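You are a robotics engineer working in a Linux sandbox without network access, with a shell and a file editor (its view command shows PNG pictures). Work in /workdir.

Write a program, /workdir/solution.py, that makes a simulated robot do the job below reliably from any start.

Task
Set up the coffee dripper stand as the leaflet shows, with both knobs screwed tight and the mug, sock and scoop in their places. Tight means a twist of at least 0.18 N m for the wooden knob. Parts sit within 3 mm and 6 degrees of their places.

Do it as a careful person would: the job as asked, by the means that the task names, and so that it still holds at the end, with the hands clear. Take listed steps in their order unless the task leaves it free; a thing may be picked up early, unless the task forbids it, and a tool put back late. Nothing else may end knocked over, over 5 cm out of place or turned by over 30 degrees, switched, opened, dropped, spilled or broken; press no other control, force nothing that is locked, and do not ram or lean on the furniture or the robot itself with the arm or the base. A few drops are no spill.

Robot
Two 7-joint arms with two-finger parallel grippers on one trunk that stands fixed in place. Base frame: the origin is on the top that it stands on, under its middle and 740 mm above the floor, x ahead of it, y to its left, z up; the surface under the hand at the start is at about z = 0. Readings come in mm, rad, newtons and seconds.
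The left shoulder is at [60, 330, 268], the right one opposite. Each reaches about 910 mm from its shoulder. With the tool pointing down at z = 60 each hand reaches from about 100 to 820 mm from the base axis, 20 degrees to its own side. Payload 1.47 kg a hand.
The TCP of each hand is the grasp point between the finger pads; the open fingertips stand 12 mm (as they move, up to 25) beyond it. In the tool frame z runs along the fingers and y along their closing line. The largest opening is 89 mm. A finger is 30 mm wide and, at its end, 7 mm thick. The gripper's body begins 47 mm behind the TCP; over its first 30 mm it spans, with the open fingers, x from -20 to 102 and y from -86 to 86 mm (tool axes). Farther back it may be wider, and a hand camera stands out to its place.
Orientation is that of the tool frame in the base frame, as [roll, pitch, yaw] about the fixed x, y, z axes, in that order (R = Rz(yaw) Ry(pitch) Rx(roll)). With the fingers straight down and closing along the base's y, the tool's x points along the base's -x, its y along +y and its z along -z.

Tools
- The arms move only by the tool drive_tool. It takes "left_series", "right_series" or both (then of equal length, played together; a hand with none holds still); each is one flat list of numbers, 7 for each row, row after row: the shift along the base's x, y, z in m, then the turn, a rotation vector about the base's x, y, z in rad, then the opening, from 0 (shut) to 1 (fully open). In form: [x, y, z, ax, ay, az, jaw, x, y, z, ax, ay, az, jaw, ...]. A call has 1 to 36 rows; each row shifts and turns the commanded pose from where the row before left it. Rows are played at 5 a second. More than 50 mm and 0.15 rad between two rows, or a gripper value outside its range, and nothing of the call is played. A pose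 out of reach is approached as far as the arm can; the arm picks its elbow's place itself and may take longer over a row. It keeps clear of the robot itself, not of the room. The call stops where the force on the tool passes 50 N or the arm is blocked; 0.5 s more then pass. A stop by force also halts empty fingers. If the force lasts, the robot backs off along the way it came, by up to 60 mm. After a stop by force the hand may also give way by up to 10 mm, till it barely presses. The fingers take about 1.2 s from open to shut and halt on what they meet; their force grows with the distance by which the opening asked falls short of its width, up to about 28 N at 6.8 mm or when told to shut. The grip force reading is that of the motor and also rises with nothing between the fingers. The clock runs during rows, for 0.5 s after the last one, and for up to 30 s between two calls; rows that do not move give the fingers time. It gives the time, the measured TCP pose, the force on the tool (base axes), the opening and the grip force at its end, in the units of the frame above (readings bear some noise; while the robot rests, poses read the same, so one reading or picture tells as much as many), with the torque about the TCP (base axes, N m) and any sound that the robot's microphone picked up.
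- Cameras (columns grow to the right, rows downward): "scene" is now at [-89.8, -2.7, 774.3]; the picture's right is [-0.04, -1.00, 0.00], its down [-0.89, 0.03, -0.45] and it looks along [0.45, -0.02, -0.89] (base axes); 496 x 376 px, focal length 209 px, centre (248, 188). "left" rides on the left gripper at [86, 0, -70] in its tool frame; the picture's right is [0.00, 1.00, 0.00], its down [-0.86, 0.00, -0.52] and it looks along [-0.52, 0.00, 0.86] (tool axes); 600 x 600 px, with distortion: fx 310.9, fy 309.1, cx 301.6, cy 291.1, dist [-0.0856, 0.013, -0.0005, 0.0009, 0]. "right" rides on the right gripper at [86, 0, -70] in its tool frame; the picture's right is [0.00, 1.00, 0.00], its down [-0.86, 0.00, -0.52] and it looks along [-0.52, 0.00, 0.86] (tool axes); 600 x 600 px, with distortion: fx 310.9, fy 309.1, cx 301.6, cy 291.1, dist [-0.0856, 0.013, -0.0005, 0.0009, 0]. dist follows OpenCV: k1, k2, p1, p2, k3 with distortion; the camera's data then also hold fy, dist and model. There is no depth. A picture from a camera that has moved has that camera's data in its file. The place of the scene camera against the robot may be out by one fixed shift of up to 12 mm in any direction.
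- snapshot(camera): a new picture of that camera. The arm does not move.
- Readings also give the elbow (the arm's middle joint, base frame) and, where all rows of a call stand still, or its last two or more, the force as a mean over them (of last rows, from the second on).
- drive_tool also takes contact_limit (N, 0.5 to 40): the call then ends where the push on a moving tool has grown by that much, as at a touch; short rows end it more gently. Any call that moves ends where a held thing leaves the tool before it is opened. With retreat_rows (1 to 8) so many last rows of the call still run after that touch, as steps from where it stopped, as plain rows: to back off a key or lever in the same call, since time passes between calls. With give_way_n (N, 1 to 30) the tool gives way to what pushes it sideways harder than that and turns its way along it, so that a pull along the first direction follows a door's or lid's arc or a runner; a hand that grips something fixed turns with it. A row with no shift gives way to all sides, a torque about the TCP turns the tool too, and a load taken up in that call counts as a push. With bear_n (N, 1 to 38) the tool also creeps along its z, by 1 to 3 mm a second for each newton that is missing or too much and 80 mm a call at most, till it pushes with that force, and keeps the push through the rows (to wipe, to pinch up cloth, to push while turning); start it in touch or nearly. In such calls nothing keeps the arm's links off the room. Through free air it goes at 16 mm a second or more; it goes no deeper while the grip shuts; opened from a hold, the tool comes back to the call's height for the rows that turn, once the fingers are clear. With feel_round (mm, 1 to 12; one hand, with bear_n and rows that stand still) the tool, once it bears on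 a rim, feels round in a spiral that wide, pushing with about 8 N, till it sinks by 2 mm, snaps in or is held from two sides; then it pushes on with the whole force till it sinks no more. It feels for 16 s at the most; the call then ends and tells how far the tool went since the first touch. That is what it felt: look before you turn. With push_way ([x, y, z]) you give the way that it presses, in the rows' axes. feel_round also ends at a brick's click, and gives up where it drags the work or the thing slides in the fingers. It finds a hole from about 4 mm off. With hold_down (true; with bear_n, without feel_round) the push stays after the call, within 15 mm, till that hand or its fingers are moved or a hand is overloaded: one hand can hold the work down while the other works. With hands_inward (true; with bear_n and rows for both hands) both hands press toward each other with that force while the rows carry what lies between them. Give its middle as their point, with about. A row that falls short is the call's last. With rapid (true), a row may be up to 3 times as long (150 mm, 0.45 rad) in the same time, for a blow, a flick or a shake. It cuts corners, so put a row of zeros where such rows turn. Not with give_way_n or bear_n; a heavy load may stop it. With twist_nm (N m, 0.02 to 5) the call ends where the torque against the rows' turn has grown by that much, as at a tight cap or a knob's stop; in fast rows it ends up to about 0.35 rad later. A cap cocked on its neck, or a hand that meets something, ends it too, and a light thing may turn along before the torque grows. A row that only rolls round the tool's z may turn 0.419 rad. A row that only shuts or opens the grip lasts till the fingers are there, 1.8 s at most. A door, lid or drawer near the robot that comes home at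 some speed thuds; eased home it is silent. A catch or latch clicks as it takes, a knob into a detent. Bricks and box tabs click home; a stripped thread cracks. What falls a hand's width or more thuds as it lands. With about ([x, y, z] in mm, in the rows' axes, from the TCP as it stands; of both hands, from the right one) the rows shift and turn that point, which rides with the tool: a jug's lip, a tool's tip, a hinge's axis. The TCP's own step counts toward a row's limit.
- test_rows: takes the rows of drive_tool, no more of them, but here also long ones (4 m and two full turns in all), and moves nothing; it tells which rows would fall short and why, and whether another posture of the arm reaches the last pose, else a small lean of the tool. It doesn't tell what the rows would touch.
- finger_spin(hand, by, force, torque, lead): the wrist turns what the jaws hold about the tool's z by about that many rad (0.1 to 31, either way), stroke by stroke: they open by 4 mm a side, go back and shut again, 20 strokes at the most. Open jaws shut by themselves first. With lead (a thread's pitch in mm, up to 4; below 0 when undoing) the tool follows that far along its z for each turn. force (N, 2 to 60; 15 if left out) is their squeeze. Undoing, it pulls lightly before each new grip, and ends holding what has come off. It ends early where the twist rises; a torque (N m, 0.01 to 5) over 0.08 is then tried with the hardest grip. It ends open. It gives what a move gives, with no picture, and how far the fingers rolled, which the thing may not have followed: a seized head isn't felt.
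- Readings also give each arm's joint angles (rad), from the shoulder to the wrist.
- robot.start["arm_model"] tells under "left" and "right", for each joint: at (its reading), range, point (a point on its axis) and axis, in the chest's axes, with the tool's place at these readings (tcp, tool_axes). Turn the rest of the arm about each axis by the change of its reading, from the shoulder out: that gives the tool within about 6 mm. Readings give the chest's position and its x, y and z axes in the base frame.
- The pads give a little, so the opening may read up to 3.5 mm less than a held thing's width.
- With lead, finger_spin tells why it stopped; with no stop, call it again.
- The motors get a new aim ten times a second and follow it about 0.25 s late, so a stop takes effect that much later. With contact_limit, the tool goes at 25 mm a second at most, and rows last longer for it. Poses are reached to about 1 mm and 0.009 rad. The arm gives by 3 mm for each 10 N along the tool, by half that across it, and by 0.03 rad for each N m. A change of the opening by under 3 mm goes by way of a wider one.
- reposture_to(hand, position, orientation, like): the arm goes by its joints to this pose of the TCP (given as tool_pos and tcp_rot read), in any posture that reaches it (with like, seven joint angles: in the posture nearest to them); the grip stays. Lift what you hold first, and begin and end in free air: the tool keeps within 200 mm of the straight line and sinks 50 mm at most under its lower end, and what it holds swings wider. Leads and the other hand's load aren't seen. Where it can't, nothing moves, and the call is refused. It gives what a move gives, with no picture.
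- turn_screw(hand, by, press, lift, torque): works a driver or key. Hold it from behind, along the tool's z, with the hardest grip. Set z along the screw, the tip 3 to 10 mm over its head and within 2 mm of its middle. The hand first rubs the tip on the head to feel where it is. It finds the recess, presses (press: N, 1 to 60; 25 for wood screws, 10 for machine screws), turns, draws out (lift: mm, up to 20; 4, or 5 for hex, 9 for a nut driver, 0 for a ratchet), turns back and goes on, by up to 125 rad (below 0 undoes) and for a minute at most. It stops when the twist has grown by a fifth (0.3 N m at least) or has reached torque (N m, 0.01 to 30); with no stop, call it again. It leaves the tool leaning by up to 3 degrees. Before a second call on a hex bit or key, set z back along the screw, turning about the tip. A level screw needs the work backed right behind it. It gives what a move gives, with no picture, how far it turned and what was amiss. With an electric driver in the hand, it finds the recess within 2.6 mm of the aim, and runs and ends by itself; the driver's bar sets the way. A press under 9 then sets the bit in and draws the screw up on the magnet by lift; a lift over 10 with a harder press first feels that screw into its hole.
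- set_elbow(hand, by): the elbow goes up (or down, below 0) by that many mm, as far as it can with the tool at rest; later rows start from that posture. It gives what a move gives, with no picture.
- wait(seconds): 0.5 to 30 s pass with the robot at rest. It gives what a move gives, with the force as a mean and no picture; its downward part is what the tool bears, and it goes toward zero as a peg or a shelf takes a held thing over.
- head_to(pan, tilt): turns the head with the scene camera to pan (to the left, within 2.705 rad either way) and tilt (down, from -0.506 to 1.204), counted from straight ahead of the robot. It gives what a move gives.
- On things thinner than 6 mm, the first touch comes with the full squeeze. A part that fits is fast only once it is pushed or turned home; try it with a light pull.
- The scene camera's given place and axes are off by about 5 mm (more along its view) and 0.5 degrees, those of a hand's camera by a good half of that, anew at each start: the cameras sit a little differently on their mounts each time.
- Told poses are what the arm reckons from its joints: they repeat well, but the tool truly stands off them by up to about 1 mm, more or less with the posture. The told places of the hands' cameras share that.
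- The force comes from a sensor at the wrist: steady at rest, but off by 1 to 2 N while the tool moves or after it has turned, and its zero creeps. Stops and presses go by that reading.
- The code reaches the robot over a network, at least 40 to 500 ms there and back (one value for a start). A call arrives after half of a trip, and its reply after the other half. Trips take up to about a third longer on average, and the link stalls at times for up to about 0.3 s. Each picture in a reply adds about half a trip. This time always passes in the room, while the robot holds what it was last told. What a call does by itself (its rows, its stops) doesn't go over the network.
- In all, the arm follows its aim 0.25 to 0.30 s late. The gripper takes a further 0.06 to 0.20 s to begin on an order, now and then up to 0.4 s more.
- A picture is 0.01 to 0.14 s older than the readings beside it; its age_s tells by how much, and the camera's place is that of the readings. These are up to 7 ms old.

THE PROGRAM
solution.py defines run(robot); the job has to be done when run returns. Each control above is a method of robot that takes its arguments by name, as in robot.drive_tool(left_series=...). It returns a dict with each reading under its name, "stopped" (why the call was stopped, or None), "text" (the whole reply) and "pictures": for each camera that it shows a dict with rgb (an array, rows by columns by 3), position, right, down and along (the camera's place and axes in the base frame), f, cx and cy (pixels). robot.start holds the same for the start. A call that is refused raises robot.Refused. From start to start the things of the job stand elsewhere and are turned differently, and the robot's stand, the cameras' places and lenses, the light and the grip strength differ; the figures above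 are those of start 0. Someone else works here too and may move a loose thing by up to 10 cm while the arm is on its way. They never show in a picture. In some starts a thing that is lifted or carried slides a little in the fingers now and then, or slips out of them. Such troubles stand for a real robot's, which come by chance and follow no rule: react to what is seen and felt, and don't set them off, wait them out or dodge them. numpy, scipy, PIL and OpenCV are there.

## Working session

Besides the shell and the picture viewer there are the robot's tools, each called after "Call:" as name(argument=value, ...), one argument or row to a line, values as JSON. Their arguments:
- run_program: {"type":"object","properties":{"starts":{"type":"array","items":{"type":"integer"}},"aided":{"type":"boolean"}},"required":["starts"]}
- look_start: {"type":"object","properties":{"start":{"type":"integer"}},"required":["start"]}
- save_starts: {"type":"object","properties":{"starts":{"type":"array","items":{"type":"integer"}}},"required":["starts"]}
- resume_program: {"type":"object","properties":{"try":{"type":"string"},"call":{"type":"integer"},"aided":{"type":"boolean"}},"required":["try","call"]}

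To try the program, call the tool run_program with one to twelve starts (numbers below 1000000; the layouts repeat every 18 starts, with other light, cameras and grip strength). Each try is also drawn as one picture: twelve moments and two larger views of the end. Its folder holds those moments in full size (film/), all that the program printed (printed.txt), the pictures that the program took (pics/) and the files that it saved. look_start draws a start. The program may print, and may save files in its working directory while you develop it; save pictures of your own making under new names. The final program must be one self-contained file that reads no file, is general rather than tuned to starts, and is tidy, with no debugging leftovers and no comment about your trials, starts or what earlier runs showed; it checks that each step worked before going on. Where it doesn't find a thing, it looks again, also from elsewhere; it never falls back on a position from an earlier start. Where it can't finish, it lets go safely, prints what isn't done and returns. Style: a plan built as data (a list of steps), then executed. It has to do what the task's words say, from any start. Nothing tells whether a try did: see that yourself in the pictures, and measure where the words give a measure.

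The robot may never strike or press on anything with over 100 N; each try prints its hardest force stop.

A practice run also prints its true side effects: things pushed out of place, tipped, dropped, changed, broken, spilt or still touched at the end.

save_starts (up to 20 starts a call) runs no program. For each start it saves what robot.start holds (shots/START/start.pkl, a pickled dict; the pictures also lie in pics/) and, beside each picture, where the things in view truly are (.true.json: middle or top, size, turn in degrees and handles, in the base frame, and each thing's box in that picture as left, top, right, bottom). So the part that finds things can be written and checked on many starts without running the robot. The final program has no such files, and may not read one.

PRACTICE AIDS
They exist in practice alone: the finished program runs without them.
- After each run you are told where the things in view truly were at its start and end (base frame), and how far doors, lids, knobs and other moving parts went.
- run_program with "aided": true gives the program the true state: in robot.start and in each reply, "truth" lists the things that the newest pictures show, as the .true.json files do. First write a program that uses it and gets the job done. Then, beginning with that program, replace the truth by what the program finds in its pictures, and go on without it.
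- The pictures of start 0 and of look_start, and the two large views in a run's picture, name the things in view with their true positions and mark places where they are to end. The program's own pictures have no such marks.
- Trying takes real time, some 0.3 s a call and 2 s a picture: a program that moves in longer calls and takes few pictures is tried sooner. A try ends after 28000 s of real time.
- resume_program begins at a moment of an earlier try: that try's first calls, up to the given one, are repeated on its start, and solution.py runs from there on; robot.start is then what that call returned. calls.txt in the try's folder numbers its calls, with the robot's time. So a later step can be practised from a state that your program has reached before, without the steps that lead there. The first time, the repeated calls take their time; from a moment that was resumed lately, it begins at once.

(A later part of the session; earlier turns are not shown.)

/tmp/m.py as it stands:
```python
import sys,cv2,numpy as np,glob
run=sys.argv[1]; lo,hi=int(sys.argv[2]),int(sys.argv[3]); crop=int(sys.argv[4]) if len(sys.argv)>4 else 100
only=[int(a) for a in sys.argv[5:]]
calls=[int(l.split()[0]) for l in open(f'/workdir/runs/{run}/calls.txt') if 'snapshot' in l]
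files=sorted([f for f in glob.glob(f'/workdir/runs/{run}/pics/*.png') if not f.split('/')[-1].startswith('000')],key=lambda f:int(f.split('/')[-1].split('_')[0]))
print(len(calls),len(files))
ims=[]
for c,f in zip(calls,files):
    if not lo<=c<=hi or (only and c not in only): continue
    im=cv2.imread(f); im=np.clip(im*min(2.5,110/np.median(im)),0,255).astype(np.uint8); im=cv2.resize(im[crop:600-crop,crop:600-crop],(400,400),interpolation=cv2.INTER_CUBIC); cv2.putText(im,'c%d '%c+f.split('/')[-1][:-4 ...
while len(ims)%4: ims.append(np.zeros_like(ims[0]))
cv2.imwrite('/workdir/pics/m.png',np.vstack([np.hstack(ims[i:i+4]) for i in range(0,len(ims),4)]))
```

View /workdir/pics/m.png

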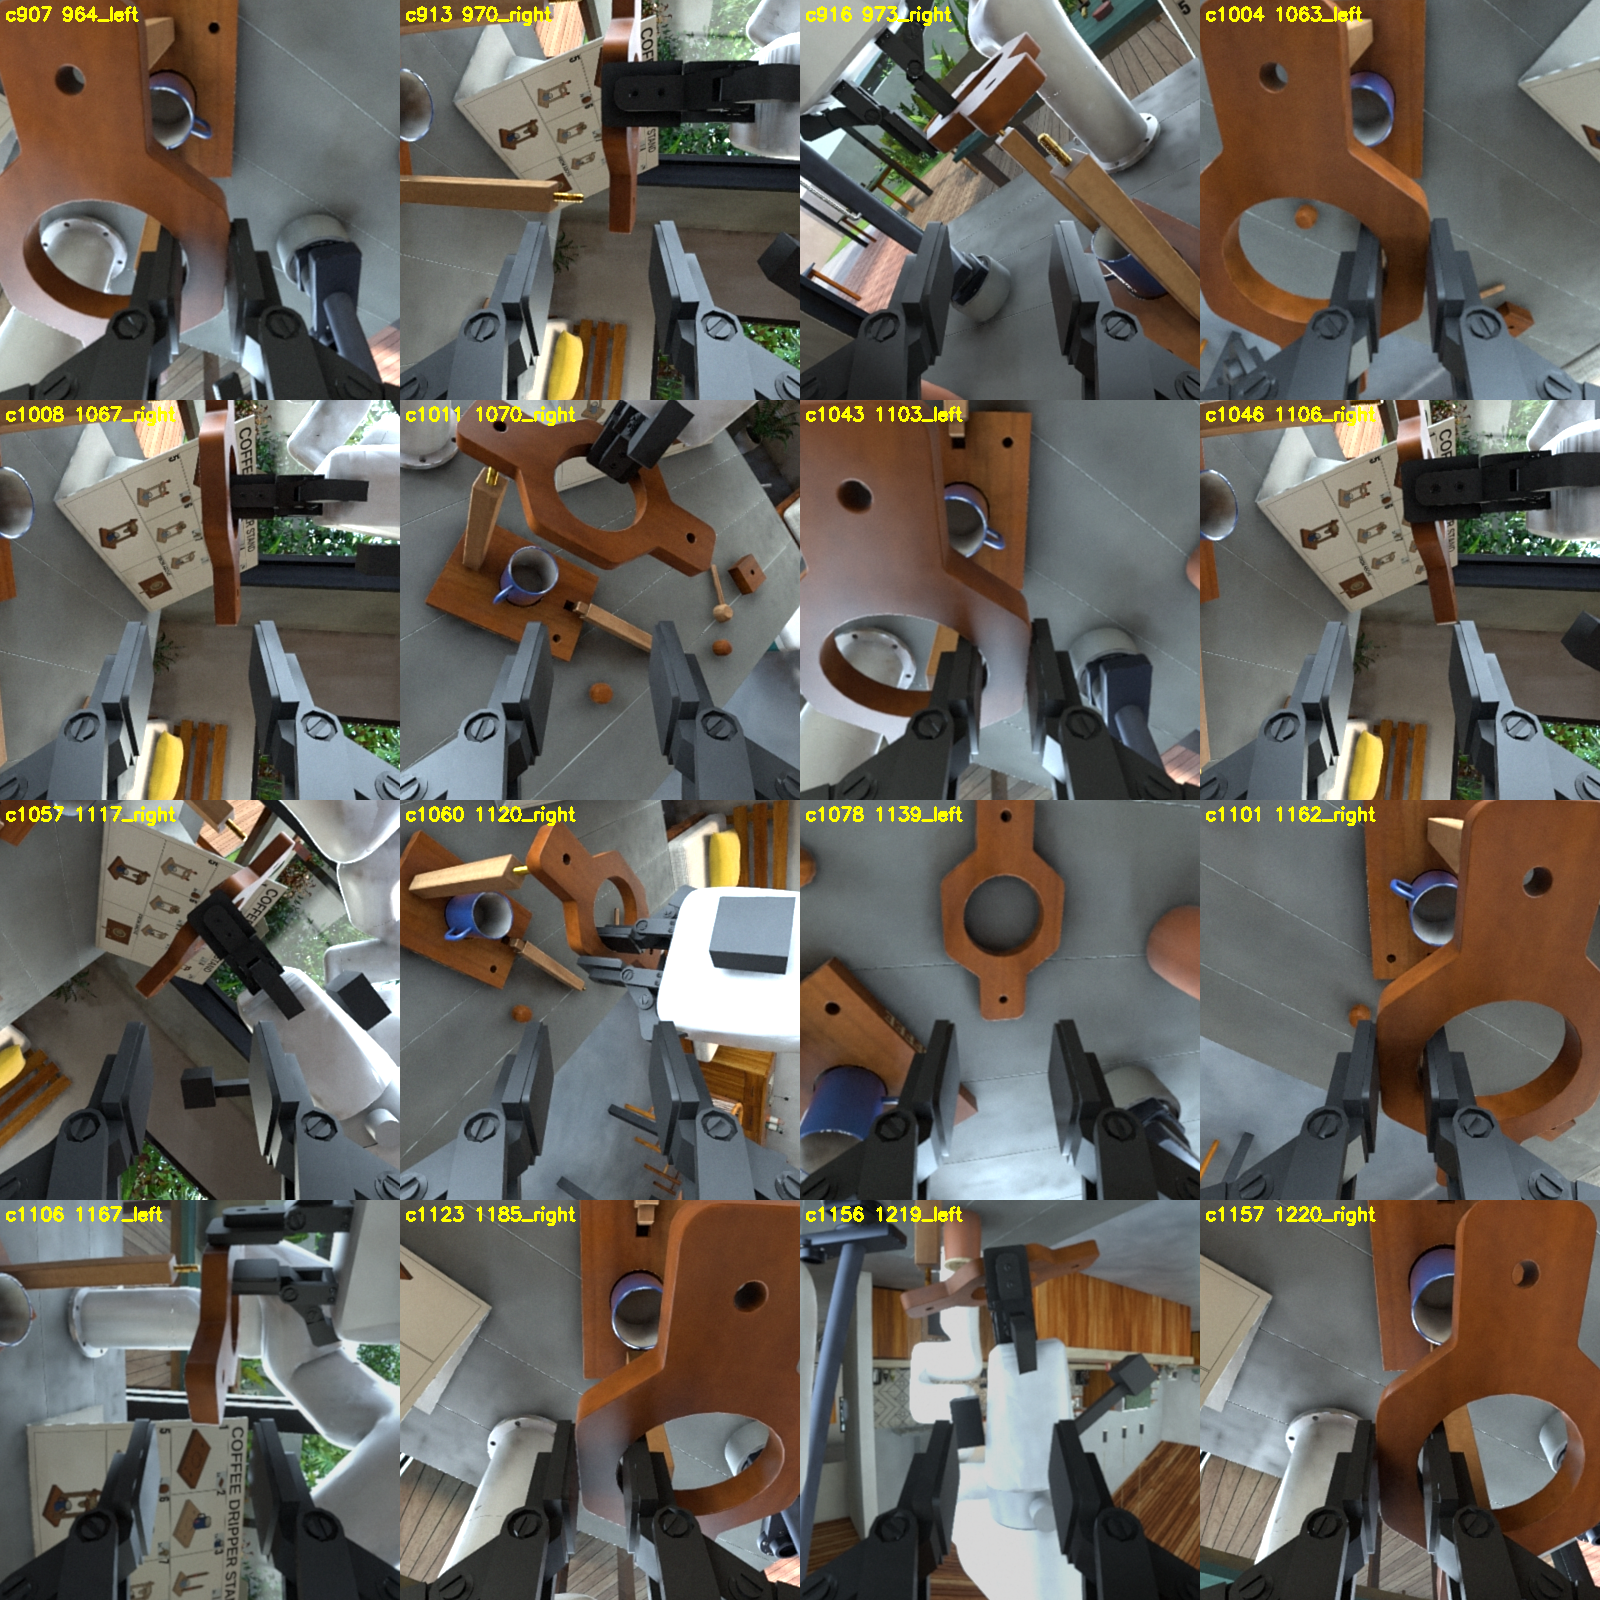

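```bash
cd /workdir; python3 /tmp/m.py 034_start1010 200 1400 100 217 218 221 222 277 283 286 289 420 422 567 570 573 633 634 636
```

```text
130 130
```

View /workdir/pics/m.png

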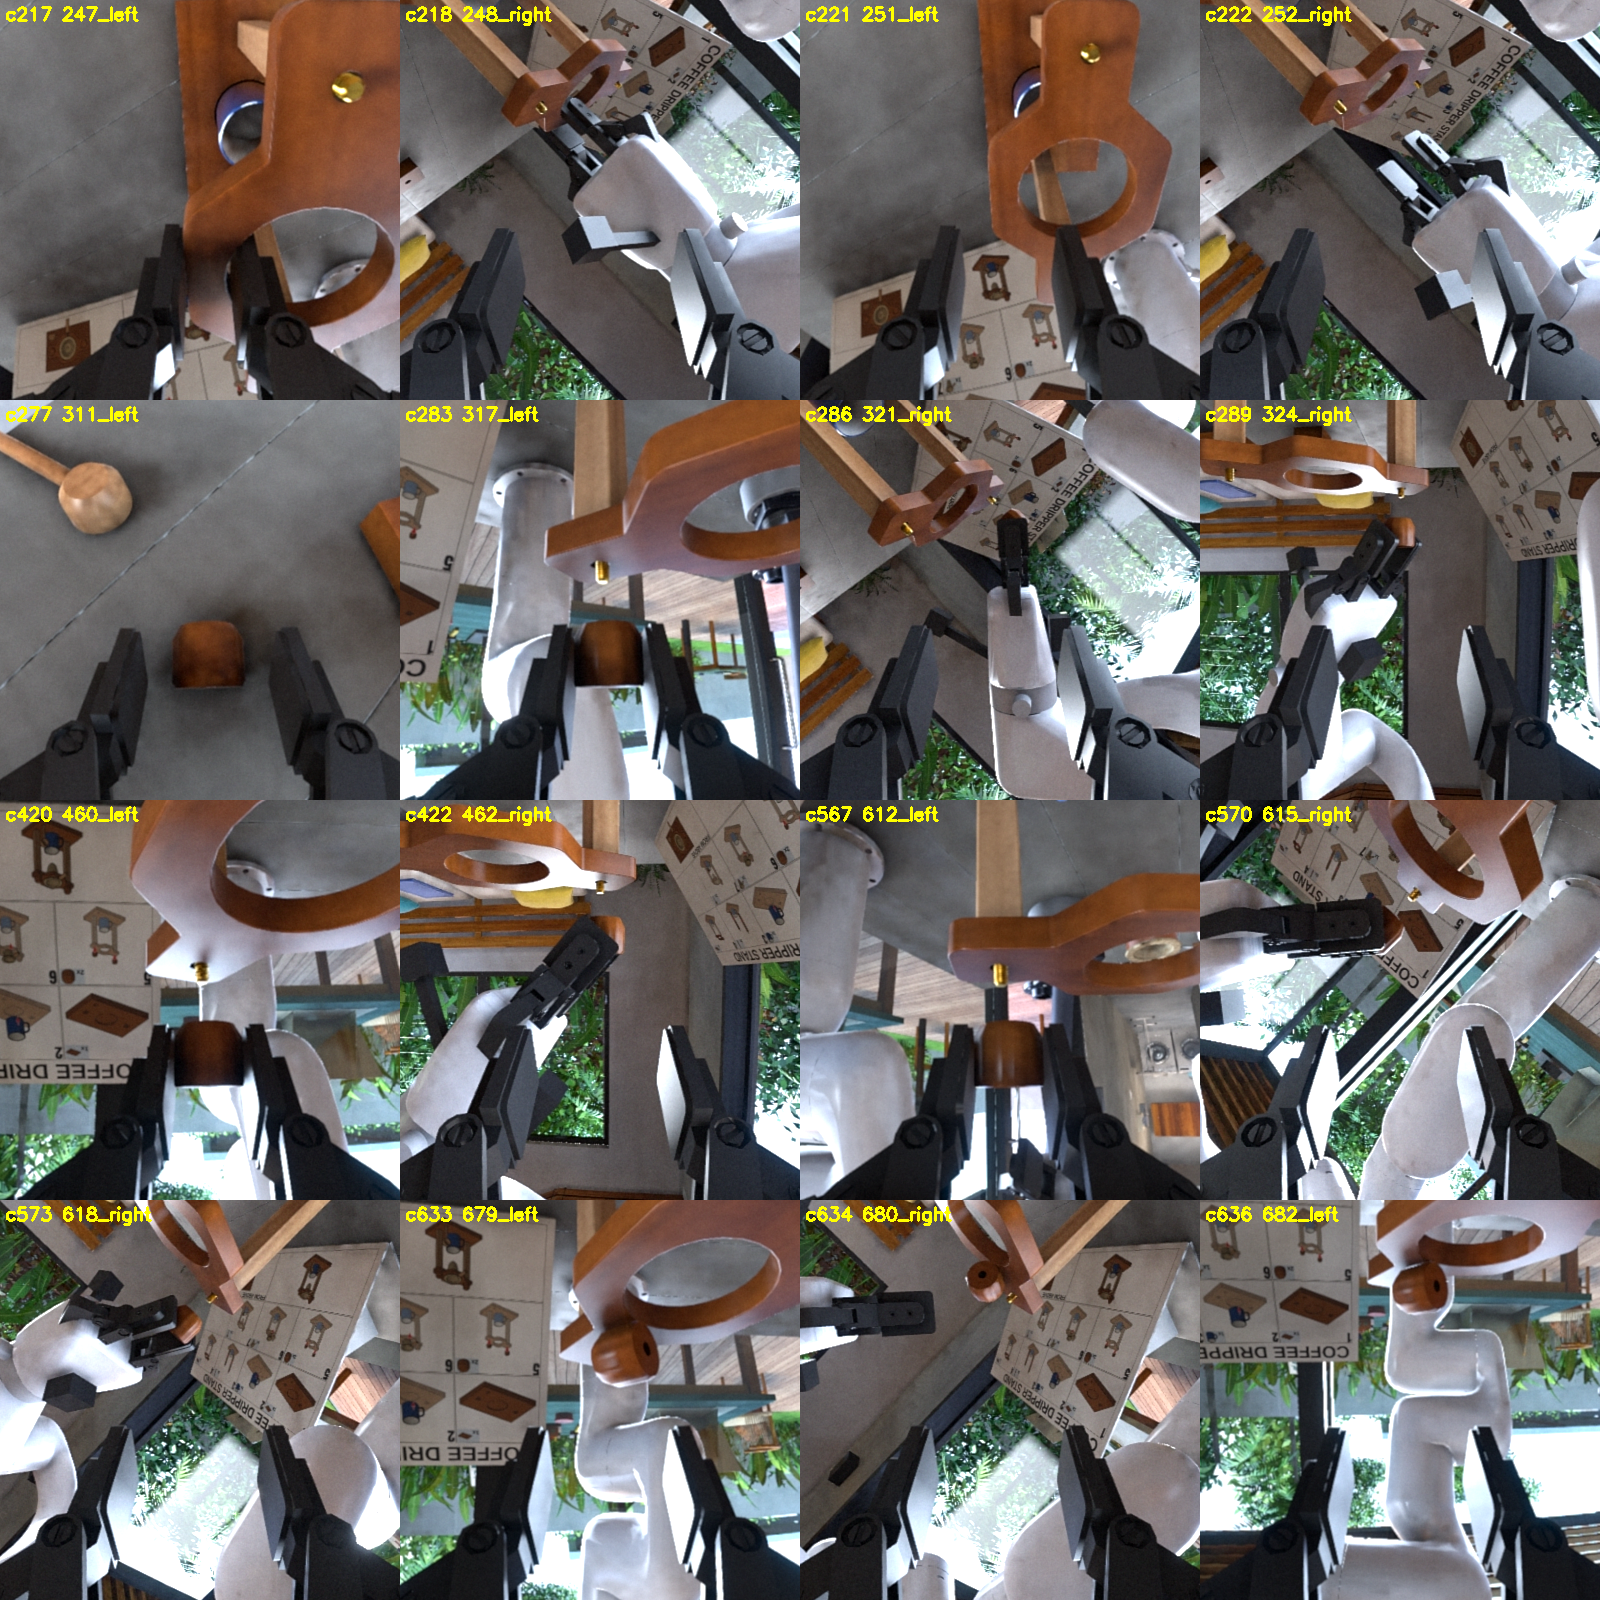

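```bash
cd /workdir; python3 /tmp/m.py 034_start1010 223 280 170; sed -n 120,244p src/30_parts.py
```

```text
130 130
def round_grasps(point, azimuths, reach, leans, width, opening, **options):
    """Pinches from above across a thing that is round about its z."""
    return [grasp for azimuth in azimuths
            for grasp in pinches(point, -Z, direction(azimuth), reach, leans, width, opening, **options)]


POST_X, POST_Y, BASE_HEIGHT, TOP_HEIGHT = 68.0, 5.0, 22.0, 14.0
TENON, SHOULDER_HEIGHT, STUD_TIP = 15.0, 200.0, 222.0
SCOOP_HOLE = (68.0, -44.0)

BASE = Shape(
    {"red wood": [box((-95, 95), (-65, 65), (0, BASE_HEIGHT))]},
    holes=[Hole(square(6.65, BASE_HEIGHT, x, POST_Y), square(6.65, 5, x, POST_Y)) for x in (-POST_X, POST_X)] + [
        Hole(ring(5.4, BASE_HEIGHT, *SCOOP_HOLE, 16), ring(5.4, 6, *SCOOP_HOLE, 16)),
        Hole(ring(30.75, BASE_HEIGHT, 0, POST_Y), ring(30.75, 18, 0, POST_Y), faint=True)],
    lookalikes=[turn(2, 180)], crisp=0.8,
    balls=[ball_row((-88, y, 11), (88, y, 11), 15, 9) for y in (-58, 58)]
    + [ball_row((x, -46, 11), (x, 46, 11), 8, 9) for x in (-88, 88)],
    grasps=[grasp for y, width in ((48.4, 33.2), (-43.4, 43.2))
            for grasp in pinches((0, y, BASE_HEIGHT), -Z, Y, 3.7, (0,), width, width + 17, for_turning=True)])

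MUG = Shape(
    {"blue": [lathe([(25.5, 0), (28.5, 3), (28.5, 66)]), rod((28, 0, 55), (46.2, 0, 55), 2.5),
              rod((48.4, 0, 53), (48.4, 0, 22), 2.5), rod((28, 0, 17), (46.2, 0, 20), 2.5)]},
    holes=[Hole(ring(26, 66), ring(26, 3), faint=True)],
    falls=[(0.5, 0.87, 0), (0.5, -0.87, 0), Z], lookalikes=[turn(2, yaw) for yaw in range(24, 360, 24)], crisp=0.68,
    balls=[np.c_[ring(19, z, count=8), np.full(8, 10)] for z in (10, 33, 56)] + [ball_row((45, 0, 22), (45, 0, 52), 3, 8)],
    grasps=round_grasps((0, 0, 48), (60, 75, 90, 105, 120), 10, (0, 20, -20, 45, -45), 57, 82, for_turning=True)
    + [grasp for side in (57, -57) for grasp in pinches(
        (0, 0, 36), direction(side), direction(side + 90), 10, (0, 30, -30, 55, -55), 57, 82, cost=1)])

POST = Shape(
    {"light wood": [Solid(bevelled(10, TENON) + bevelled(10, SHOULDER_HEIGHT)),
                    Solid(bevelled(5.8, 0, 0.5) + bevelled(6.5, 1, 0.5) + bevelled(6.5, TENON, 0.5))],
     "brass": [lathe([(3, SHOULDER_HEIGHT), (3, STUD_TIP)], count=16)]},
    downs=[X], twins=[turn(2, angle) for angle in (90, 180, 270)], lookalikes=[shift(z=215) @ turn(1, 180)], crisp=0.85,
    balls=[ball_row((0, 0, 25), (0, 0, 190), 12, 11), ball_row((0, 0, 7), (0, 0, 215), 2, 7)],
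    grasps=[grasp for side in (0, 90, 180, 270) for off in (0, 22, -22, 42, -42, 62, -62, 78, -78) for grasp in pinches(
        (0, 0, 113 + off), direction(side), direction(side + 90), 8.5, (0, 15, 30, 45, -20) if abs(off) < 50 else (0, 30),
        20, 40, cost=abs(off) / 25 + 3 * (abs(off) > 50))])

TOP = Shape(
    {"red wood": [prism(quartered([(88, 12), (86, 17), (81, 19)]), (0, TOP_HEIGHT)),
                  prism(quartered([(47, 19), (26, 45.5)]), (0, TOP_HEIGHT))]},
    holes=[Hole(ring(r, TOP_HEIGHT, x, count=n), ring(r, 0, x, count=n), through=True)
           for r, x, n in ((30, 0, 32), (3.65, POST_X, 12), (3.65, -POST_X, 12))],
    twins=[turn(2, 180)], crisp=0.72,
    balls=[ball_row((-79, y, 7), (79, y, 7), 10, 9) for y in (-11, 11)] + [np.c_[ring(39, 7, count=14), np.full(14, 9)]],
    grasps=[grasp for side in (1, -1) for grasp in pinches((0, side * 35.7, 7), -Z, Y, 5.5, (0,), 20.6, 36)]
    + [grasp for side in (1, -1) for grasp in pinches((side * 66, 0, 7), -Z, Y, 5.5, (0, 20, -20, 40, -40), 38, 54, cost=1.5)])

KNOB = Shape(
    {"red wood": [lathe([(11.5, 0), (13.8, 3), (13.8, 19), (11, 25)], turn(2, 7.5), 24)]},
    holes=[Hole(ring(3.2, 0, count=12), ring(3.2, 9, count=12)), Hole(ring(10.8, 25, count=24), ring(10.8, 24.9, count=24))],
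    falls=[X, Z], perches=[direction(0, 25), direction(0, -37)], spins=True, crisp=0.55, balls=[[(0, 0, 12.5, 12.5)]],
    grasps=round_grasps((0, 0, 12.5), range(0, 180, 30), 5.5, (0,), 27.5, 46, for_turning=True)
    + round_grasps((0, 0, 12.5), range(0, 180, 30), 9, (18, -18), 27.5, 46, cost=1.5)
    + round_grasps((0, 0, 12.5), range(0, 180, 45), 11, (40, -40), 27.5, 50, slide=24, cost=2)
    + pinches((0, 0, 12.5), Z, Y, 11, (40, -40), 27.5, 50, slide=24)
    + pinches((0, 0, 12.5), X, Y, 9, (0, 25), 27.5, 46, slide=20, cost=3)
    + [grasp for side in (0, 45, 90, 135) for grasp in pinches((0, 0, 12.5), Z, direction(side), 7, (0,), 27.5, 46)])

SOCK = Shape(
    {"cloth": [lathe([(36, 0), (37, 1.5), (37, 3.5), (36, 5)]), lathe([(28, 0), (15, -68), (5, -80)])],
     "light wood": [rod((0, -50, 9), (0, -95, 9), 7, 16)]},
    holes=[Hole(ring(27, 5), ring(13, -66), faint=True)],
    downs=[(0.89, -0.33, -0.31), (-0.89, -0.33, -0.31)], heights=(92, 81), falls=[Z],
    lookalikes=[turn(2, 139), turn(2, -139)], crisp=0.72,
    balls=[np.c_[ring(33, 3, count=12), np.full(12, 5)], ball_row((0, -45, 9), (0, -88, 9), 4, 7),
           [(0, 0, -12, 26), (0, 0, -35, 21), (0, 0, -55, 17), (0, 0, -68, 12)]],
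    grasps=[grasp for roll in (0, 20, -20, 40, -40, 55, -55, 70, -70, 85, -85, 180) for grasp in pinches(
        (0, -71, 9), apply(turn(1, roll), -Z), apply(turn(1, roll), X), 8, (0, 20, -20, 40, -40), 14, 34,
        cost=abs(roll) / 200, for_turning=True)]
    + [grasp for side in (-45, -20, 5, 175, 200, 225) for grasp in pinches(
        (0, 0, -44), direction(side), direction(side + 90), 12, (0, 18, -18, 36, -36), 44, 66, slide=0, cost=3)])

BOWL = shift(z=94) @ turn(0, -90)
SCOOP = Shape(
    {"light wood": [lathe([(3, 0), (5, 2.5), (5, 80)], count=16), lathe([(17, -10), (17, -2), (15.5, 5), (12, 10)], BOWL)]},
    holes=[Hole(apply(BOWL, ring(13.8, -10)), apply(BOWL, ring(10, 6))),
           Hole(apply(BOWL, ring(10.8, 10)), apply(BOWL, ring(10.8, 9.9)))],
    downs=[(0, -1, -0.07), (0, 1, -0.07)], lookalikes=[turn(2, 180)], crisp=0.8,
    balls=[ball_row((0, 0, 5), (0, 0, 72), 7, 5), [(x, 0, 94 + z, 10) for x in (-6, 6) for z in (-6, 6)]],
    grasps=[grasp for side in (1, -1) for grasp in pinches((0, 0, 94), side * Y, X, 7, (0, 20, -20, 35, -35, 50, -50), 34, 52,
                                                           slide=16)]
    + [grasp for side in (1, -1) for z in (62, 45) for grasp in pinches(
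        (0, 0, z), side * Y, X, 6, (0, 20, -20, 35, -35), 10, 28, cost=1.5)]
    + [grasp for side in range(0, 360, 20) for grasp in pinches(
        (0, 0, 55), direction(side), direction(side + 90), 17, (15, 30, 40), 10, 30, slide=0, cost=0.3, for_turning=True)])

BEAKER = Shape({"clay": [lathe([(31, 0), (34.5, 6), (34.5, 92)])]}, holes=[Hole(ring(30, 92), ring(30, 6), faint=True)],
               spins=True)

BLOCK = Shape({"red wood": [box((-30, 30), (-30, 30), (0, 26))]})

SHEET, SHEET_HALF = shift(y=-96.5) @ turn(0, -30) @ shift(z=153), np.array([210.0, 153.0])
LEAFLET = Shape({"paper": [box((-210, 210), (0, 3), (-153, 153), SHEET)]}, downs=(), heights=(0,))
LEAFLET_PROP = [box((-210, 210), (-60, 97), (0, 40)), box((-210, 210), (0, 97), (0, 160)),
                box((-210, 210), (40, 70), (0, 262))]


@dataclass(eq=False)
class Thing:
    """A thing in the room, and once it sits on the base its pose on that, the seat.

    While a hand holds it, in_tool is its pose in that hand's tool frame and width the fingers' opening; width is None
    once it is no longer known how it hangs in them. It is `upset` from a fall until it has been seen from all sides.
    """
    name: str
    shape: Shape
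    pose: np.ndarray = None
    holder: str = None
    in_tool: np.ndarray = None
    width: float = None
    seat: np.ndarray = None
    upset: bool = False

    @property
    def centre(self):
        return apply(self.pose, self.shape.centre)

    @property
    def pivot(self):
        """The point, in its own frame, about which it is apt to turn."""
        return self.shape.centre if self.seat is None else np.zeros(3)
```

View /workdir/pics/m.png

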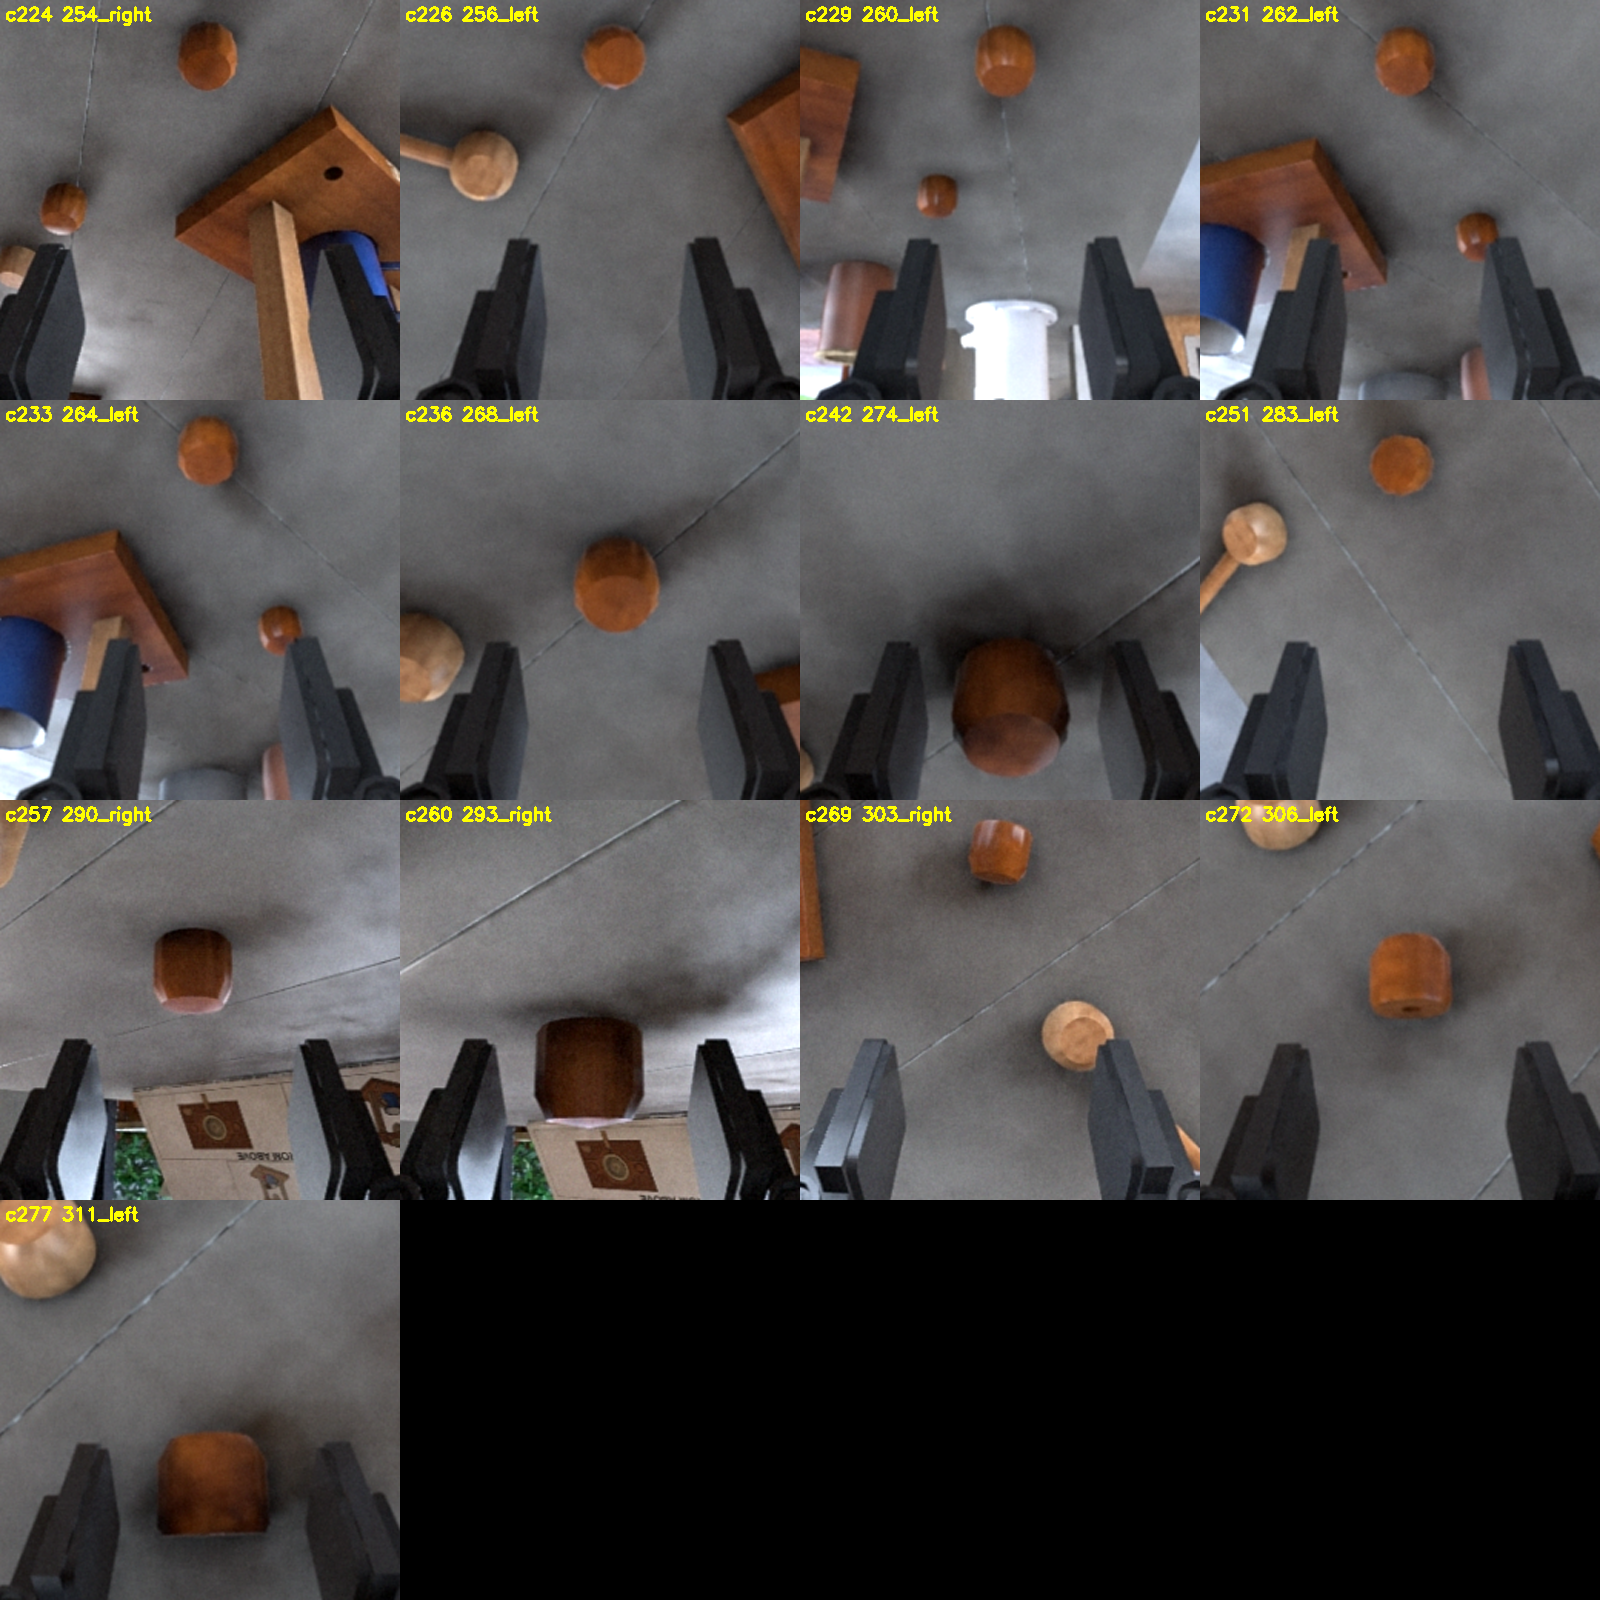

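```bash
cd /workdir; cat src/62_search.py src/64_fit.py
```

```text
# -------------------------------------------------------------------------------------------------- finding things

def find_table(views, cell=PLANK / 16):
    """Pose of the table's top, from the edges and plank seams that the views show; the robot has the wall behind it."""
    ticks = np.arange(-140, 141) * cell
    plane = np.stack(np.broadcast_arrays(ticks[None, :], ticks[:, None], 0.0), -1)
    total, count = np.zeros(plane.shape[:2] + (5,), np.float32), np.zeros(plane.shape[:2] + (1,), np.float32)
    for view in views:
        pixels = view.project(plane)
        known = cv2.erode(view.sample((~view.hidden).astype(np.float32), pixels), np.ones((5, 5))) > 0.99
        smooth = cv2.medianBlur(view.tones, 5)
        tones = view.sample(smooth, pixels)[..., [WARMTH, BRIGHTNESS]] * np.float32((3, 1))
        seams = np.clip((view.tones - smooth)[..., BRIGHTNESS], 0, 0.08) * view.like("grey")
        seams = view.sample(cv2.dilate(seams, np.ones((3, 3))), pixels)
        total += np.dstack([*np.gradient(cv2.GaussianBlur(tones, (0, 0), 0.8), axis=(1, 0)), seams]) * known[..., None]
        count += known[..., None]
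    slopes, seams = np.split(total / np.maximum(count, 1), [4], axis=2)
    slopes, seams = slopes / (norm(slopes, axis=2, keepdims=True) + 0.05), seams[..., 0] / 0.08
    half_x, half_y = np.round(TABLE_HALF / cell).astype(int)
    best = (-np.inf, None)
    for yaw in range(180):
        frame, spin = turn(2, yaw), cv2.getRotationMatrix2D((140, 140), yaw, 1.0)
        turned, lines = (cv2.warpAffine(image, spin, seams.shape) for image in (slopes, seams))
        along, across = (np.hypot(*(turned[..., c] * frame[0, k] + turned[..., c + 2] * frame[1, k] for c in (0, 1)))
                         for k in (0, 1))
        lines = lines - (np.roll(lines, 3, 0) + np.roll(lines, -3, 0)) / 2
        sides, lines = (cv2.blur(image, (2 * half_x + 1, 1)) * half_x for image in (across - along, lines))
        ends = cv2.blur(along - across, (1, 2 * half_y + 1)) * half_y
        score = sum(np.roll(sides, k * half_y, 0) + np.roll(ends, k * half_x, 1) for k in (1, -1))
        score += sum(np.roll(lines, 16 * k, 0) for k in range(-2, 3))
        for foot in apply(inverse(frame), list(SHOULDER.values())):
            score[:, np.abs(ticks - foot[0]) > TABLE_HALF[0] - 30] = -np.inf
            score[np.abs(ticks - foot[1]) > TABLE_HALF[1] - 30] = -np.inf
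        row, column = np.unravel_index(score.argmax(), score.shape)
        if score[row, column] > best[0]:
            best = (score[row, column], frame @ shift(ticks[column], ticks[row]))
    return best[1] @ turn(2, 180 * (best[1][0, 1] > 0))


def covered(view, things):
    """Mask of the pixels that the robot or these things take up."""
    mask = np.zeros(view.size[::-1], np.uint8)
    for thing in things:
        for solid in thing.shape.solids:
            view.fill(mask, apply(view.pose_of(thing), solid.corners))
    grow = 2 * int(view.focal[0] / 110) + 1
    return (cv2.dilate(mask, np.ones((grow, grow), np.uint8)) > 0) | view.hidden


class Evidence:
    """How well the colours in some views bear out a shape at given poses; other things' pixels count for nothing."""

    def __init__(self, world, views, thing):
        self.world, self.views, self.shape = world, views, thing.shape
        self.palette = sorted(set(self.shape.colours))
        self.dot_layer = np.array([self.palette.index(colour) for colour in self.shape.dot_colours])
        self.maps, self.free = [], []
        for view in views:
            others = [other for other in world.located() if other is not thing and not (
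                thing.shape is SOCK and other.shape is BEAKER)]
            free = ~covered(view, others)
            against = 0.35 + 0.65 * view.like("grey")
            layers = [(view.like(colour) - (1 - view.like(colour)) * against) * free for colour in self.palette]
            self.maps.append(np.pad(np.array(layers, np.float32), ((0, 0), (1, 1), (1, 1))))
            self.free.append(np.pad(free, 1))

    def weigh(self, poses, index, count=None):
        """For each pose, in one view: the pixels for it less those against it, the pixels seen, and all of its pixels."""
        view, shape, dots = self.views[index], self.shape, slice(count)
        rotations = np.swapaxes(poses[:, :3, :3], 1, 2)
        points = shape.dots[dots] @ rotations + poses[:, None, :3, 3]
        facing = np.einsum("pnj,pnj->pn", shape.normals[dots] @ rotations, view.eye - points)
        weight = np.maximum(facing, 0) * view.focal[0] ** 2 / np.maximum(view.depth(points), 100) ** 3
        weight *= shape.dot_area * len(shape.dots) / points.shape[1]
        column, row = np.moveaxis(np.clip(view.project(points) + 1.5, 0, view.size + 1).astype(int), 2, 0)
        return ((weight * self.maps[index][self.dot_layer[dots], row, column]).sum(1),
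                (weight * self.free[index][row, column]).sum(1), weight.sum(1))

    def score(self, poses):
        return sum(self.weigh(poses, index, 400)[0] for index in range(len(self.views)))

    def judge(self, pose):
        """The share of the visible surface that has the right colour (-1 to 1), and the share that is best seen."""
        support, seen, whole = np.array([self.weigh(pose[None], index) for index in range(len(self.views))])[..., 0].T
        return support.sum() / max(seen.sum(), 1.0), (seen / np.maximum(whole, 1.0)).max()

    def seeds(self, index, rest, spacing):
        """Places on the table near which a view shows the shape's colours."""
        view = self.views[index]
        shown = cv2.morphologyEx(np.uint8(self.maps[index].max(0)[1:-1, 1:-1] > 0.3), cv2.MORPH_OPEN, np.ones((3, 3)))
        rows, columns = np.nonzero(shown[::2, ::2])
        if not len(rows):
            return np.zeros((0, 2))
        points = view.on_plane(np.c_[columns, rows] * 2.0, apply(rest, self.shape.centre)[2])
        cells = np.unique(np.round(points[self.world.inside_table(points) > -10, :2] / spacing), axis=0)
        reach = int(min(0.4 * self.shape.radius, 32) / spacing)
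        around = np.array(list(itertools.product(range(-reach, reach + 1), repeat=2)))
        places = np.unique((cells[:, None] + around).reshape(-1, 2), axis=0) * spacing
        return places[self.world.inside_table(np.c_[places, np.zeros(len(places))]) > 0.3 * self.shape.radius - 20]

    def best_poses(self, rests, first=0):
        """For each way of lying, the pose on the table that fits best, with its score; tries the views from `first` on."""
        random, found = np.random.default_rng(2), []
        spacing = float(np.clip(self.shape.radius / 10, 5, 20))
        for rest in rests:
            centred = shift(*-apply(rest, self.shape.centre)[:2]) @ rest
            round_ = self.shape.spins and abs(rest[2, 2]) > 0.99
            yaws = [0.0] if round_ else np.radians(np.arange(0, 360, 15 if self.shape.radius < 80 else 10))
            tries = []
            for index in range(first, len(self.views)):
                places = np.array([(x, y, yaw) for x, y in self.seeds(index, rest, spacing) for yaw in yaws])
                if len(places):
                    scores = np.concatenate([self.weigh(laid(part, centred), index, 70)[0]
                                             for part in np.array_split(places, len(places) // 3000 + 1)])
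                    tries += distinct(places[np.argsort(-scores)[:600]], self.shape.radius)
            if not tries:
                continue
            tries = np.array(tries)
            for size in (1.0, 0.7, 0.5, 0.3, 0.2, 0.1):
                moves = random.normal(0, 1, (len(tries), 30, 3)) * size * (spacing, spacing, 0.2 * (not round_))
                moves[:, 0] = 0
                moved = tries[:, None] + moves
                scores = self.score(laid(moved.reshape(-1, 3), centred)).reshape(len(tries), -1)
                order = np.argsort(-scores.max(1))[:max(3, len(tries) * 2 // 3)]
                tries = moved[order, scores[order].argmax(1)]
            found.append((scores.max(), laid(tries[:1], centred)[0]))
        return sorted(found, key=lambda entry: -entry[0])

    def best_shifted(self, pose):
        """A pose, shifted over the table to where it fits best within a hand's width."""
        for ticks in (np.arange(-112, 113, 8), np.arange(-8, 9, 2)):
            poses = laid(np.array([(x, y, 0.0) for x in ticks for y in ticks]), pose)
            pose = poses[self.score(poses).argmax()]
        return pose

    def best_propped(self, poses):
        """The pose near some others that fits best, if the thing may be raised and tilted in any way."""
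        random, centre, tries = np.random.default_rng(2), shift(*self.shape.centre), np.array(poses)
        for size in (1.0, 1.0, 0.8, 0.6, 0.45, 0.3, 0.2, 0.13, 0.08):
            twists = random.normal(0, size, (600, 6)) * (16, 16, 16, 0.25, 0.25, 0.1)
            moves = np.array([centre @ from_twist(twist) @ inverse(centre) for twist in twists])
            tries = np.r_[tries, tries[random.integers(len(tries), size=len(moves))] @ moves]
            tries[:, 2, 3] = np.maximum(tries[:, 2, 3], -(tries[:, 2, :3] @ self.shape.corners.T).min(1))
            tries = tries[np.argsort(-self.score(tries))[:15]]
        return tries[0]


class SheetEvidence(Evidence):
    """The leaflet is large, flat and often close to a camera, so its pixels are counted along their rays.

    It stands with its back to the wall; all pixels count against a pose in which it does not.
    """

    def weigh(self, poses, index, count=None):
        view, sheets = self.views[index], poses @ SHEET
        pixels = evenly_spread(6 * (count or 600))[:, :2] * (view.size - 1)
        column, row = (pixels + 1.5).astype(int).T
        eye = np.einsum("pj,pjk->pk", view.eye - sheets[:, :3, 3], sheets[:, :3, :3])[:, None]
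        rays = view.rays(pixels) @ sheets[:, :3, :3]
        t = -eye[..., 1:2] / np.where(np.abs(rays[..., 1:2]) < 1e-6, 1e-6, rays[..., 1:2])
        weight = ((np.abs(eye + t * rays)[..., ::2] < SHEET_HALF) & (t > 0)).all(-1) * view.size.prod() / len(pixels)
        seen, backed = weight @ self.free[index][row, column], poses[:, :3, 1] @ self.world.table[:3, 1] > 0.75
        return np.where(backed, weight @ self.maps[index][0, row, column], -seen), seen, weight.sum(1)


def laid(places, rest):
    """Poses from rows of (x, y, yaw)."""
    poses = np.tile(np.eye(4), (len(places), 1, 1))
    poses[:, :3, :3], poses[:, :2, 3] = axis_rotation(2, places[:, 2]), places[:, :2]
    return poses @ rest


def distinct(places, radius, count=6):
    """The first few of the rows (x, y, yaw) that are not near one another."""
    kept = []
    while len(places) and len(kept) < count:
        kept.append(places[0])
        turned = np.abs(np.angle(np.exp(1j * (places[:, 2] - places[0, 2]))))
        places = places[(norm(places[:, :2] - places[0, :2], axis=1) > 0.4 * radius) | (turned > 0.7)]
    return kept


# ------------------------------------------------------------------------------------------- measuring by the edges

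def spread(sideways, upward, tilt, yaw):
    """How far a pose may be off, in mm and degrees, as six standard deviations in base axes (if held: tool axes)."""
    return np.array([sideways, sideways, upward, *np.radians((tilt, tilt, yaw))])


LYING_FLAT, LYING_LOOSELY, PROPPED = spread(20, 0.05, 0.03, 20), spread(20, 3, 6, 20), spread(10, 10, 10, 10)
SEATED, STANDING_FAST, FLAT_AND_FAST = spread(2, 2, 2, 6), spread(1.5, 0.4, 0.4, 2), spread(1.5, 0.03, 0.02, 2)
PLAY_IN_SEAT = {MUG: spread(2, 0.1, 0.05, 6), SCOOP: spread(0.15, 2, 2, 6)}
HARDLY_TURNED = np.array([1, 1, 1, 0.02, 0.02, 0.02])
HELD = np.array([3, 1.2, 3, *np.radians((1.2, 3, 1.5))])
DEPTH_UNSEEN = np.array([1, 1, 0.02, 1, 1, 1])
MOUNT_SPREAD, VIEW_SPREAD = spread(2, 2, 0.25, 0.25), spread(0.6, 0.6, 0.12, 0.12)
WIDE_SEARCH, NARROW_SEARCH = (14, 10, 7, 4, 3, 2.5), (5, 3.5, 2.5, 2.5)


@dataclass
class Support:
    """The share of a thing's visible outline that lies on an edge, and the number of points that were tried."""
    share: float
    count: int

    @property
    def merit(self):
        return self.count * (self.share - 0.45)

    @property
    def confirms(self):
        return self.share >= 0.5 and self.count >= 15

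    @property
    def denies(self):
        return self.share < 0.35 and self.count >= 30


def sight_blocked(world, view, thing, points):
    """Which points near a thing's outline are hidden by something else, or lie against something of its colour."""
    rays = points - view.eye
    distance, blocked = norm(rays, axis=1), np.zeros(len(points), bool)
    for other in world.located():
        pose = view.pose_of(other)
        near = norm(np.cross(apply(pose, other.shape.centre) - view.eye, rays), axis=1) < other.shape.radius * distance
        if other is not thing and near.any():
            hit = other.shape.first_hit(apply(inverse(pose), view.eye), rays[near] @ pose[:3, :3])
            alike = other.shape.colours[0] == thing.shape.colours[0]
            blocked[near] |= hit < (np.inf if alike else 1 - 4 / distance[near])
    column, row = np.clip(view.project(points).round().astype(int), 0, view.size - 1).T
    behind = np.flatnonzero(view.hidden[row, column] & ~blocked)
    for pose, solid in view.robot if len(behind) else ():
        enter, leave = solid.crossing(apply(inverse(pose), view.eye), rays[behind] @ pose[:3, :3])
        blocked[behind] |= (enter < leave) & (leave > 0) & (enter < 1.01)
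    return blocked


def outline(world, view, thing):
    """Points on the edges of a thing that a view shows, in the thing's frame, with their outward steps and colours."""
    shape, pose = thing.shape, view.pose_of(thing)
    eye = apply(inverse(pose), view.eye)
    shown = np.flatnonzero((shape.edge_faces @ np.r_[eye, 1]).prod(1) < 0)
    starts, ends = np.swapaxes(shape.edge_ends[shown], 0, 1)
    middles = (starts + ends) / 2 - eye
    counts = norm(np.cross(ends - starts, middles), axis=1) / (middles ** 2).sum(1) * view.focal[0] / 2.5
    marks = np.arange(0.5, counts.sum(), max(1.0, counts.sum() / 500))
    which = np.searchsorted(np.cumsum(counts), marks)
    edge, along = shown[which], (ends - starts)[which]
    points = starts[which] + along * ((np.cumsum(counts)[which] - marks) / counts[which])[:, None]
    outward = unit(np.cross(along, points - eye))
    outward *= (np.sign((outward * shape.edge_away[edge]).sum(1)) * norm(points - eye, axis=1) / view.focal[0])[:, None]
    hit = shape.first_hit(eye, points + outward - eye)
    keep = np.where(shape.edge_is_rim[edge], hit > 1 - 1.5 / norm(points - eye, axis=1), np.isinf(hit))
    keep &= view.frames(view.project(apply(pose, points)), 6)
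    for hole in shape.holes:
        keep &= shape.edge_is_rim[edge] | ~hole.contains(points)
    for side in (2.5, -2.5):
        keep[keep] = ~sight_blocked(world, view, thing, apply(pose, (points + side * outward)[keep]))
    return points[keep], outward[keep], shape.edge_colours[edge][keep]


def edge_offsets(view, pixels, normals, colours, reach):
    """How far outward along each normal the picture shows the edge of that colour, and how clearly (0 to 1)."""
    offsets = np.arange(-reach - 4, reach + 4.1, 0.5)
    lines = pixels[:, None] + offsets[:, None] * normals[:, None]
    sideways = normals[:, None, ::-1] * (1, -1)
    rgb = sum(view.sample(view.rgb, lines + k * sideways) for k in (-1, 0, 1)) / 3
    like = np.zeros(lines.shape[:2])
    for colour in set(colours):
        like[colours == colour] = view.sample(view.like(colour), lines[colours == colour])
    slope = ndimage.gaussian_filter1d(rgb, 1.5, axis=1, order=1)
    slope = norm(slope - 0.6 * slope.mean(2, keepdims=True), axis=2)
    contrast = slope / (ndimage.uniform_filter1d(rgb.mean(2), 7, axis=1) + 20)
    like = ndimage.uniform_filter1d(like, 4, axis=1)
    middle, before, after = slope[:, 8:-8], slope[:, 7:-9], slope[:, 9:-7]
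    clarity = (contrast / (contrast + 0.025))[:, 8:-8] * (0.25 + 0.75 * like[:, 4:-12]) * (1 - 0.4 * like[:, 13:-3])
    clarity *= (middle >= before) & (middle > after)
    best = np.arange(len(pixels)), (clarity * (1 - 0.35 * (offsets[8:-8] / reach) ** 2)).argmax(1)
    bend = np.minimum(before[best] + after[best] - 2 * middle[best], -1e-6)
    return offsets[8:-8][best[1]] + 0.25 * np.clip((before[best] - after[best]) / bend, -1, 1), clarity[best]


def edge_equations(world, view, thing, reach):
    """Misses in pixels, their clarity, and how they change with a twist of the thing and with one of the camera."""
    local, outward, colours = outline(world, view, thing)
    if len(local) < 5:
        return None
    pose = view.pose_of(thing)
    points = apply(pose, local)
    pixels = view.project(points)
    jacobian = np.stack([view.project(points + 0.1 * axis) - pixels for axis in (X, Y, Z)], 2) * 10
    outward = outward @ pose[:3, :3].T
    along = np.einsum("nij,nj->ni", jacobian, np.cross(outward, points - view.eye))
    normals = unit(along[:, ::-1] * (1, -1))
    normals *= np.sign(np.einsum("ni,nij,nj->n", normals, jacobian, outward))[:, None]
    misses, clarity = edge_offsets(view, pixels, normals, colours, reach)
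    gain = np.einsum("ni,nij->nj", normals, jacobian)
    by_thing = np.c_[gain @ pose[:3, :3], np.cross(local - thing.pivot, gain @ pose[:3, :3])]
    by_camera = -np.c_[gain @ view.pose[:3, :3], np.cross(points - view.eye, gain) @ view.pose[:3, :3]]
    return misses, clarity, by_thing, by_camera


def fit(world, views, spreads, reaches=WIDE_SEARCH, calibrate=False):
    """Moves things, and a little the cameras, until their outlines lie on the edges in the views.

    spreads maps each thing, the base first, to how far its pose may be off. Gives each thing's support.
    """
    cameras = sorted({view.camera for view in views}) if calibrate else []
    slots = {key: np.arange(6) + 6 * index for index, key in enumerate([*spreads, *views, *cameras])}
    state, prior = np.zeros(6 * len(slots)), np.zeros((6 * len(slots),) * 2)
    first_poses = {thing: thing.pose @ shift(*thing.pivot) for thing in spreads}
    for thing, deviations in spreads.items():
        whiten = np.kron(np.eye(2), (thing.in_tool if thing.holder else thing.pose)[:3, :3]) / deviations[:, None]
        roll_unseen = np.diag([0, 0, 0, 0, 0, 1e8 * (thing.shape.spins or thing.shape is POST)])
        prior[np.ix_(slots[thing], slots[thing])] = whiten.T @ whiten + roll_unseen
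    for view in views:
        state[slots[view]], prior[slots[view], slots[view]] = view.own, VIEW_SPREAD ** -2
        if calibrate:
            state[slots[view.camera]], prior[slots[view.camera], slots[view.camera]] = view.mount, MOUNT_SPREAD ** -2
    for reach in reaches:
        rows, misses, clarity, owners = [np.zeros((0, len(state)))], [], [], []
        for view, thing in itertools.product(views, spreads):
            found = edge_equations(world, view, thing, reach)
            if found:
                rows.append(np.zeros((len(found[0]), len(state))))
                rows[-1][:, slots[thing]], rows[-1][:, slots[view]] = found[2:]
                if calibrate:
                    rows[-1][:, slots[view.camera]] = found[3]
                misses, clarity, owners = misses + list(found[0]), clarity + list(found[1]), owners + [thing] * len(found[0])
        rows, misses, clarity, step = np.concatenate(rows), np.array(misses), np.array(clarity), np.zeros(len(state))
        for scale in np.geomspace(reach / 2, max(reach / 6, 0.5), 4):
            trust = np.clip(3 * clarity - 0.3, 0, 1) / max(scale, 0.8) ** 2
            weights = trust / (1 + ((misses - rows @ step) / scale) ** 2) ** 1.5
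            step = np.linalg.solve(rows.T * weights @ rows + prior, rows.T @ (weights * misses) - prior @ state)
        state = state + step
        for thing, pose in first_poses.items():
            world.put(thing, pose @ from_twist(state[slots[thing]]) @ shift(*-thing.pivot))
        for view in views:
            view.own = state[slots[view]]
            if calibrate:
                view.mount[:] = state[slots[view.camera]]
            view.update()
    on_edge = (np.abs(misses - rows @ step) < 1.2) & (clarity > 0.15)
    return {thing: Support(on_edge[own].sum() / max(own.sum(), 1), own.sum())
            for thing in spreads for own in [np.array([owner is thing for owner in owners], bool)]}


def best_fit(world, views, thing, spreads, poses, searches=(WIDE_SEARCH,)):
    """Fits a thing from each of some poses, with its landmarks; keeps the best outcome if the edges bear it out."""
    def state():
        return [(part, part.pose) for part in spreads], [(view, view.own) for view in views]

    def restore(parts, twists):
        for part, pose in parts:
            world.put(part, pose)
        for view, view.own in twists:
            view.update()

    first, outcomes = state(), []
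    for pose, reaches in itertools.product(poses, searches):
        world.put(thing, pose)
        outcomes.append((fit(world, views, spreads, reaches)[thing], state()))
        restore(*first)
    support, best = max(outcomes, key=lambda outcome: (outcome[0].confirms, outcome[0].merit + 3 * (outcome is outcomes[0])))
    if support.confirms:
        restore(*best)
    return support
```

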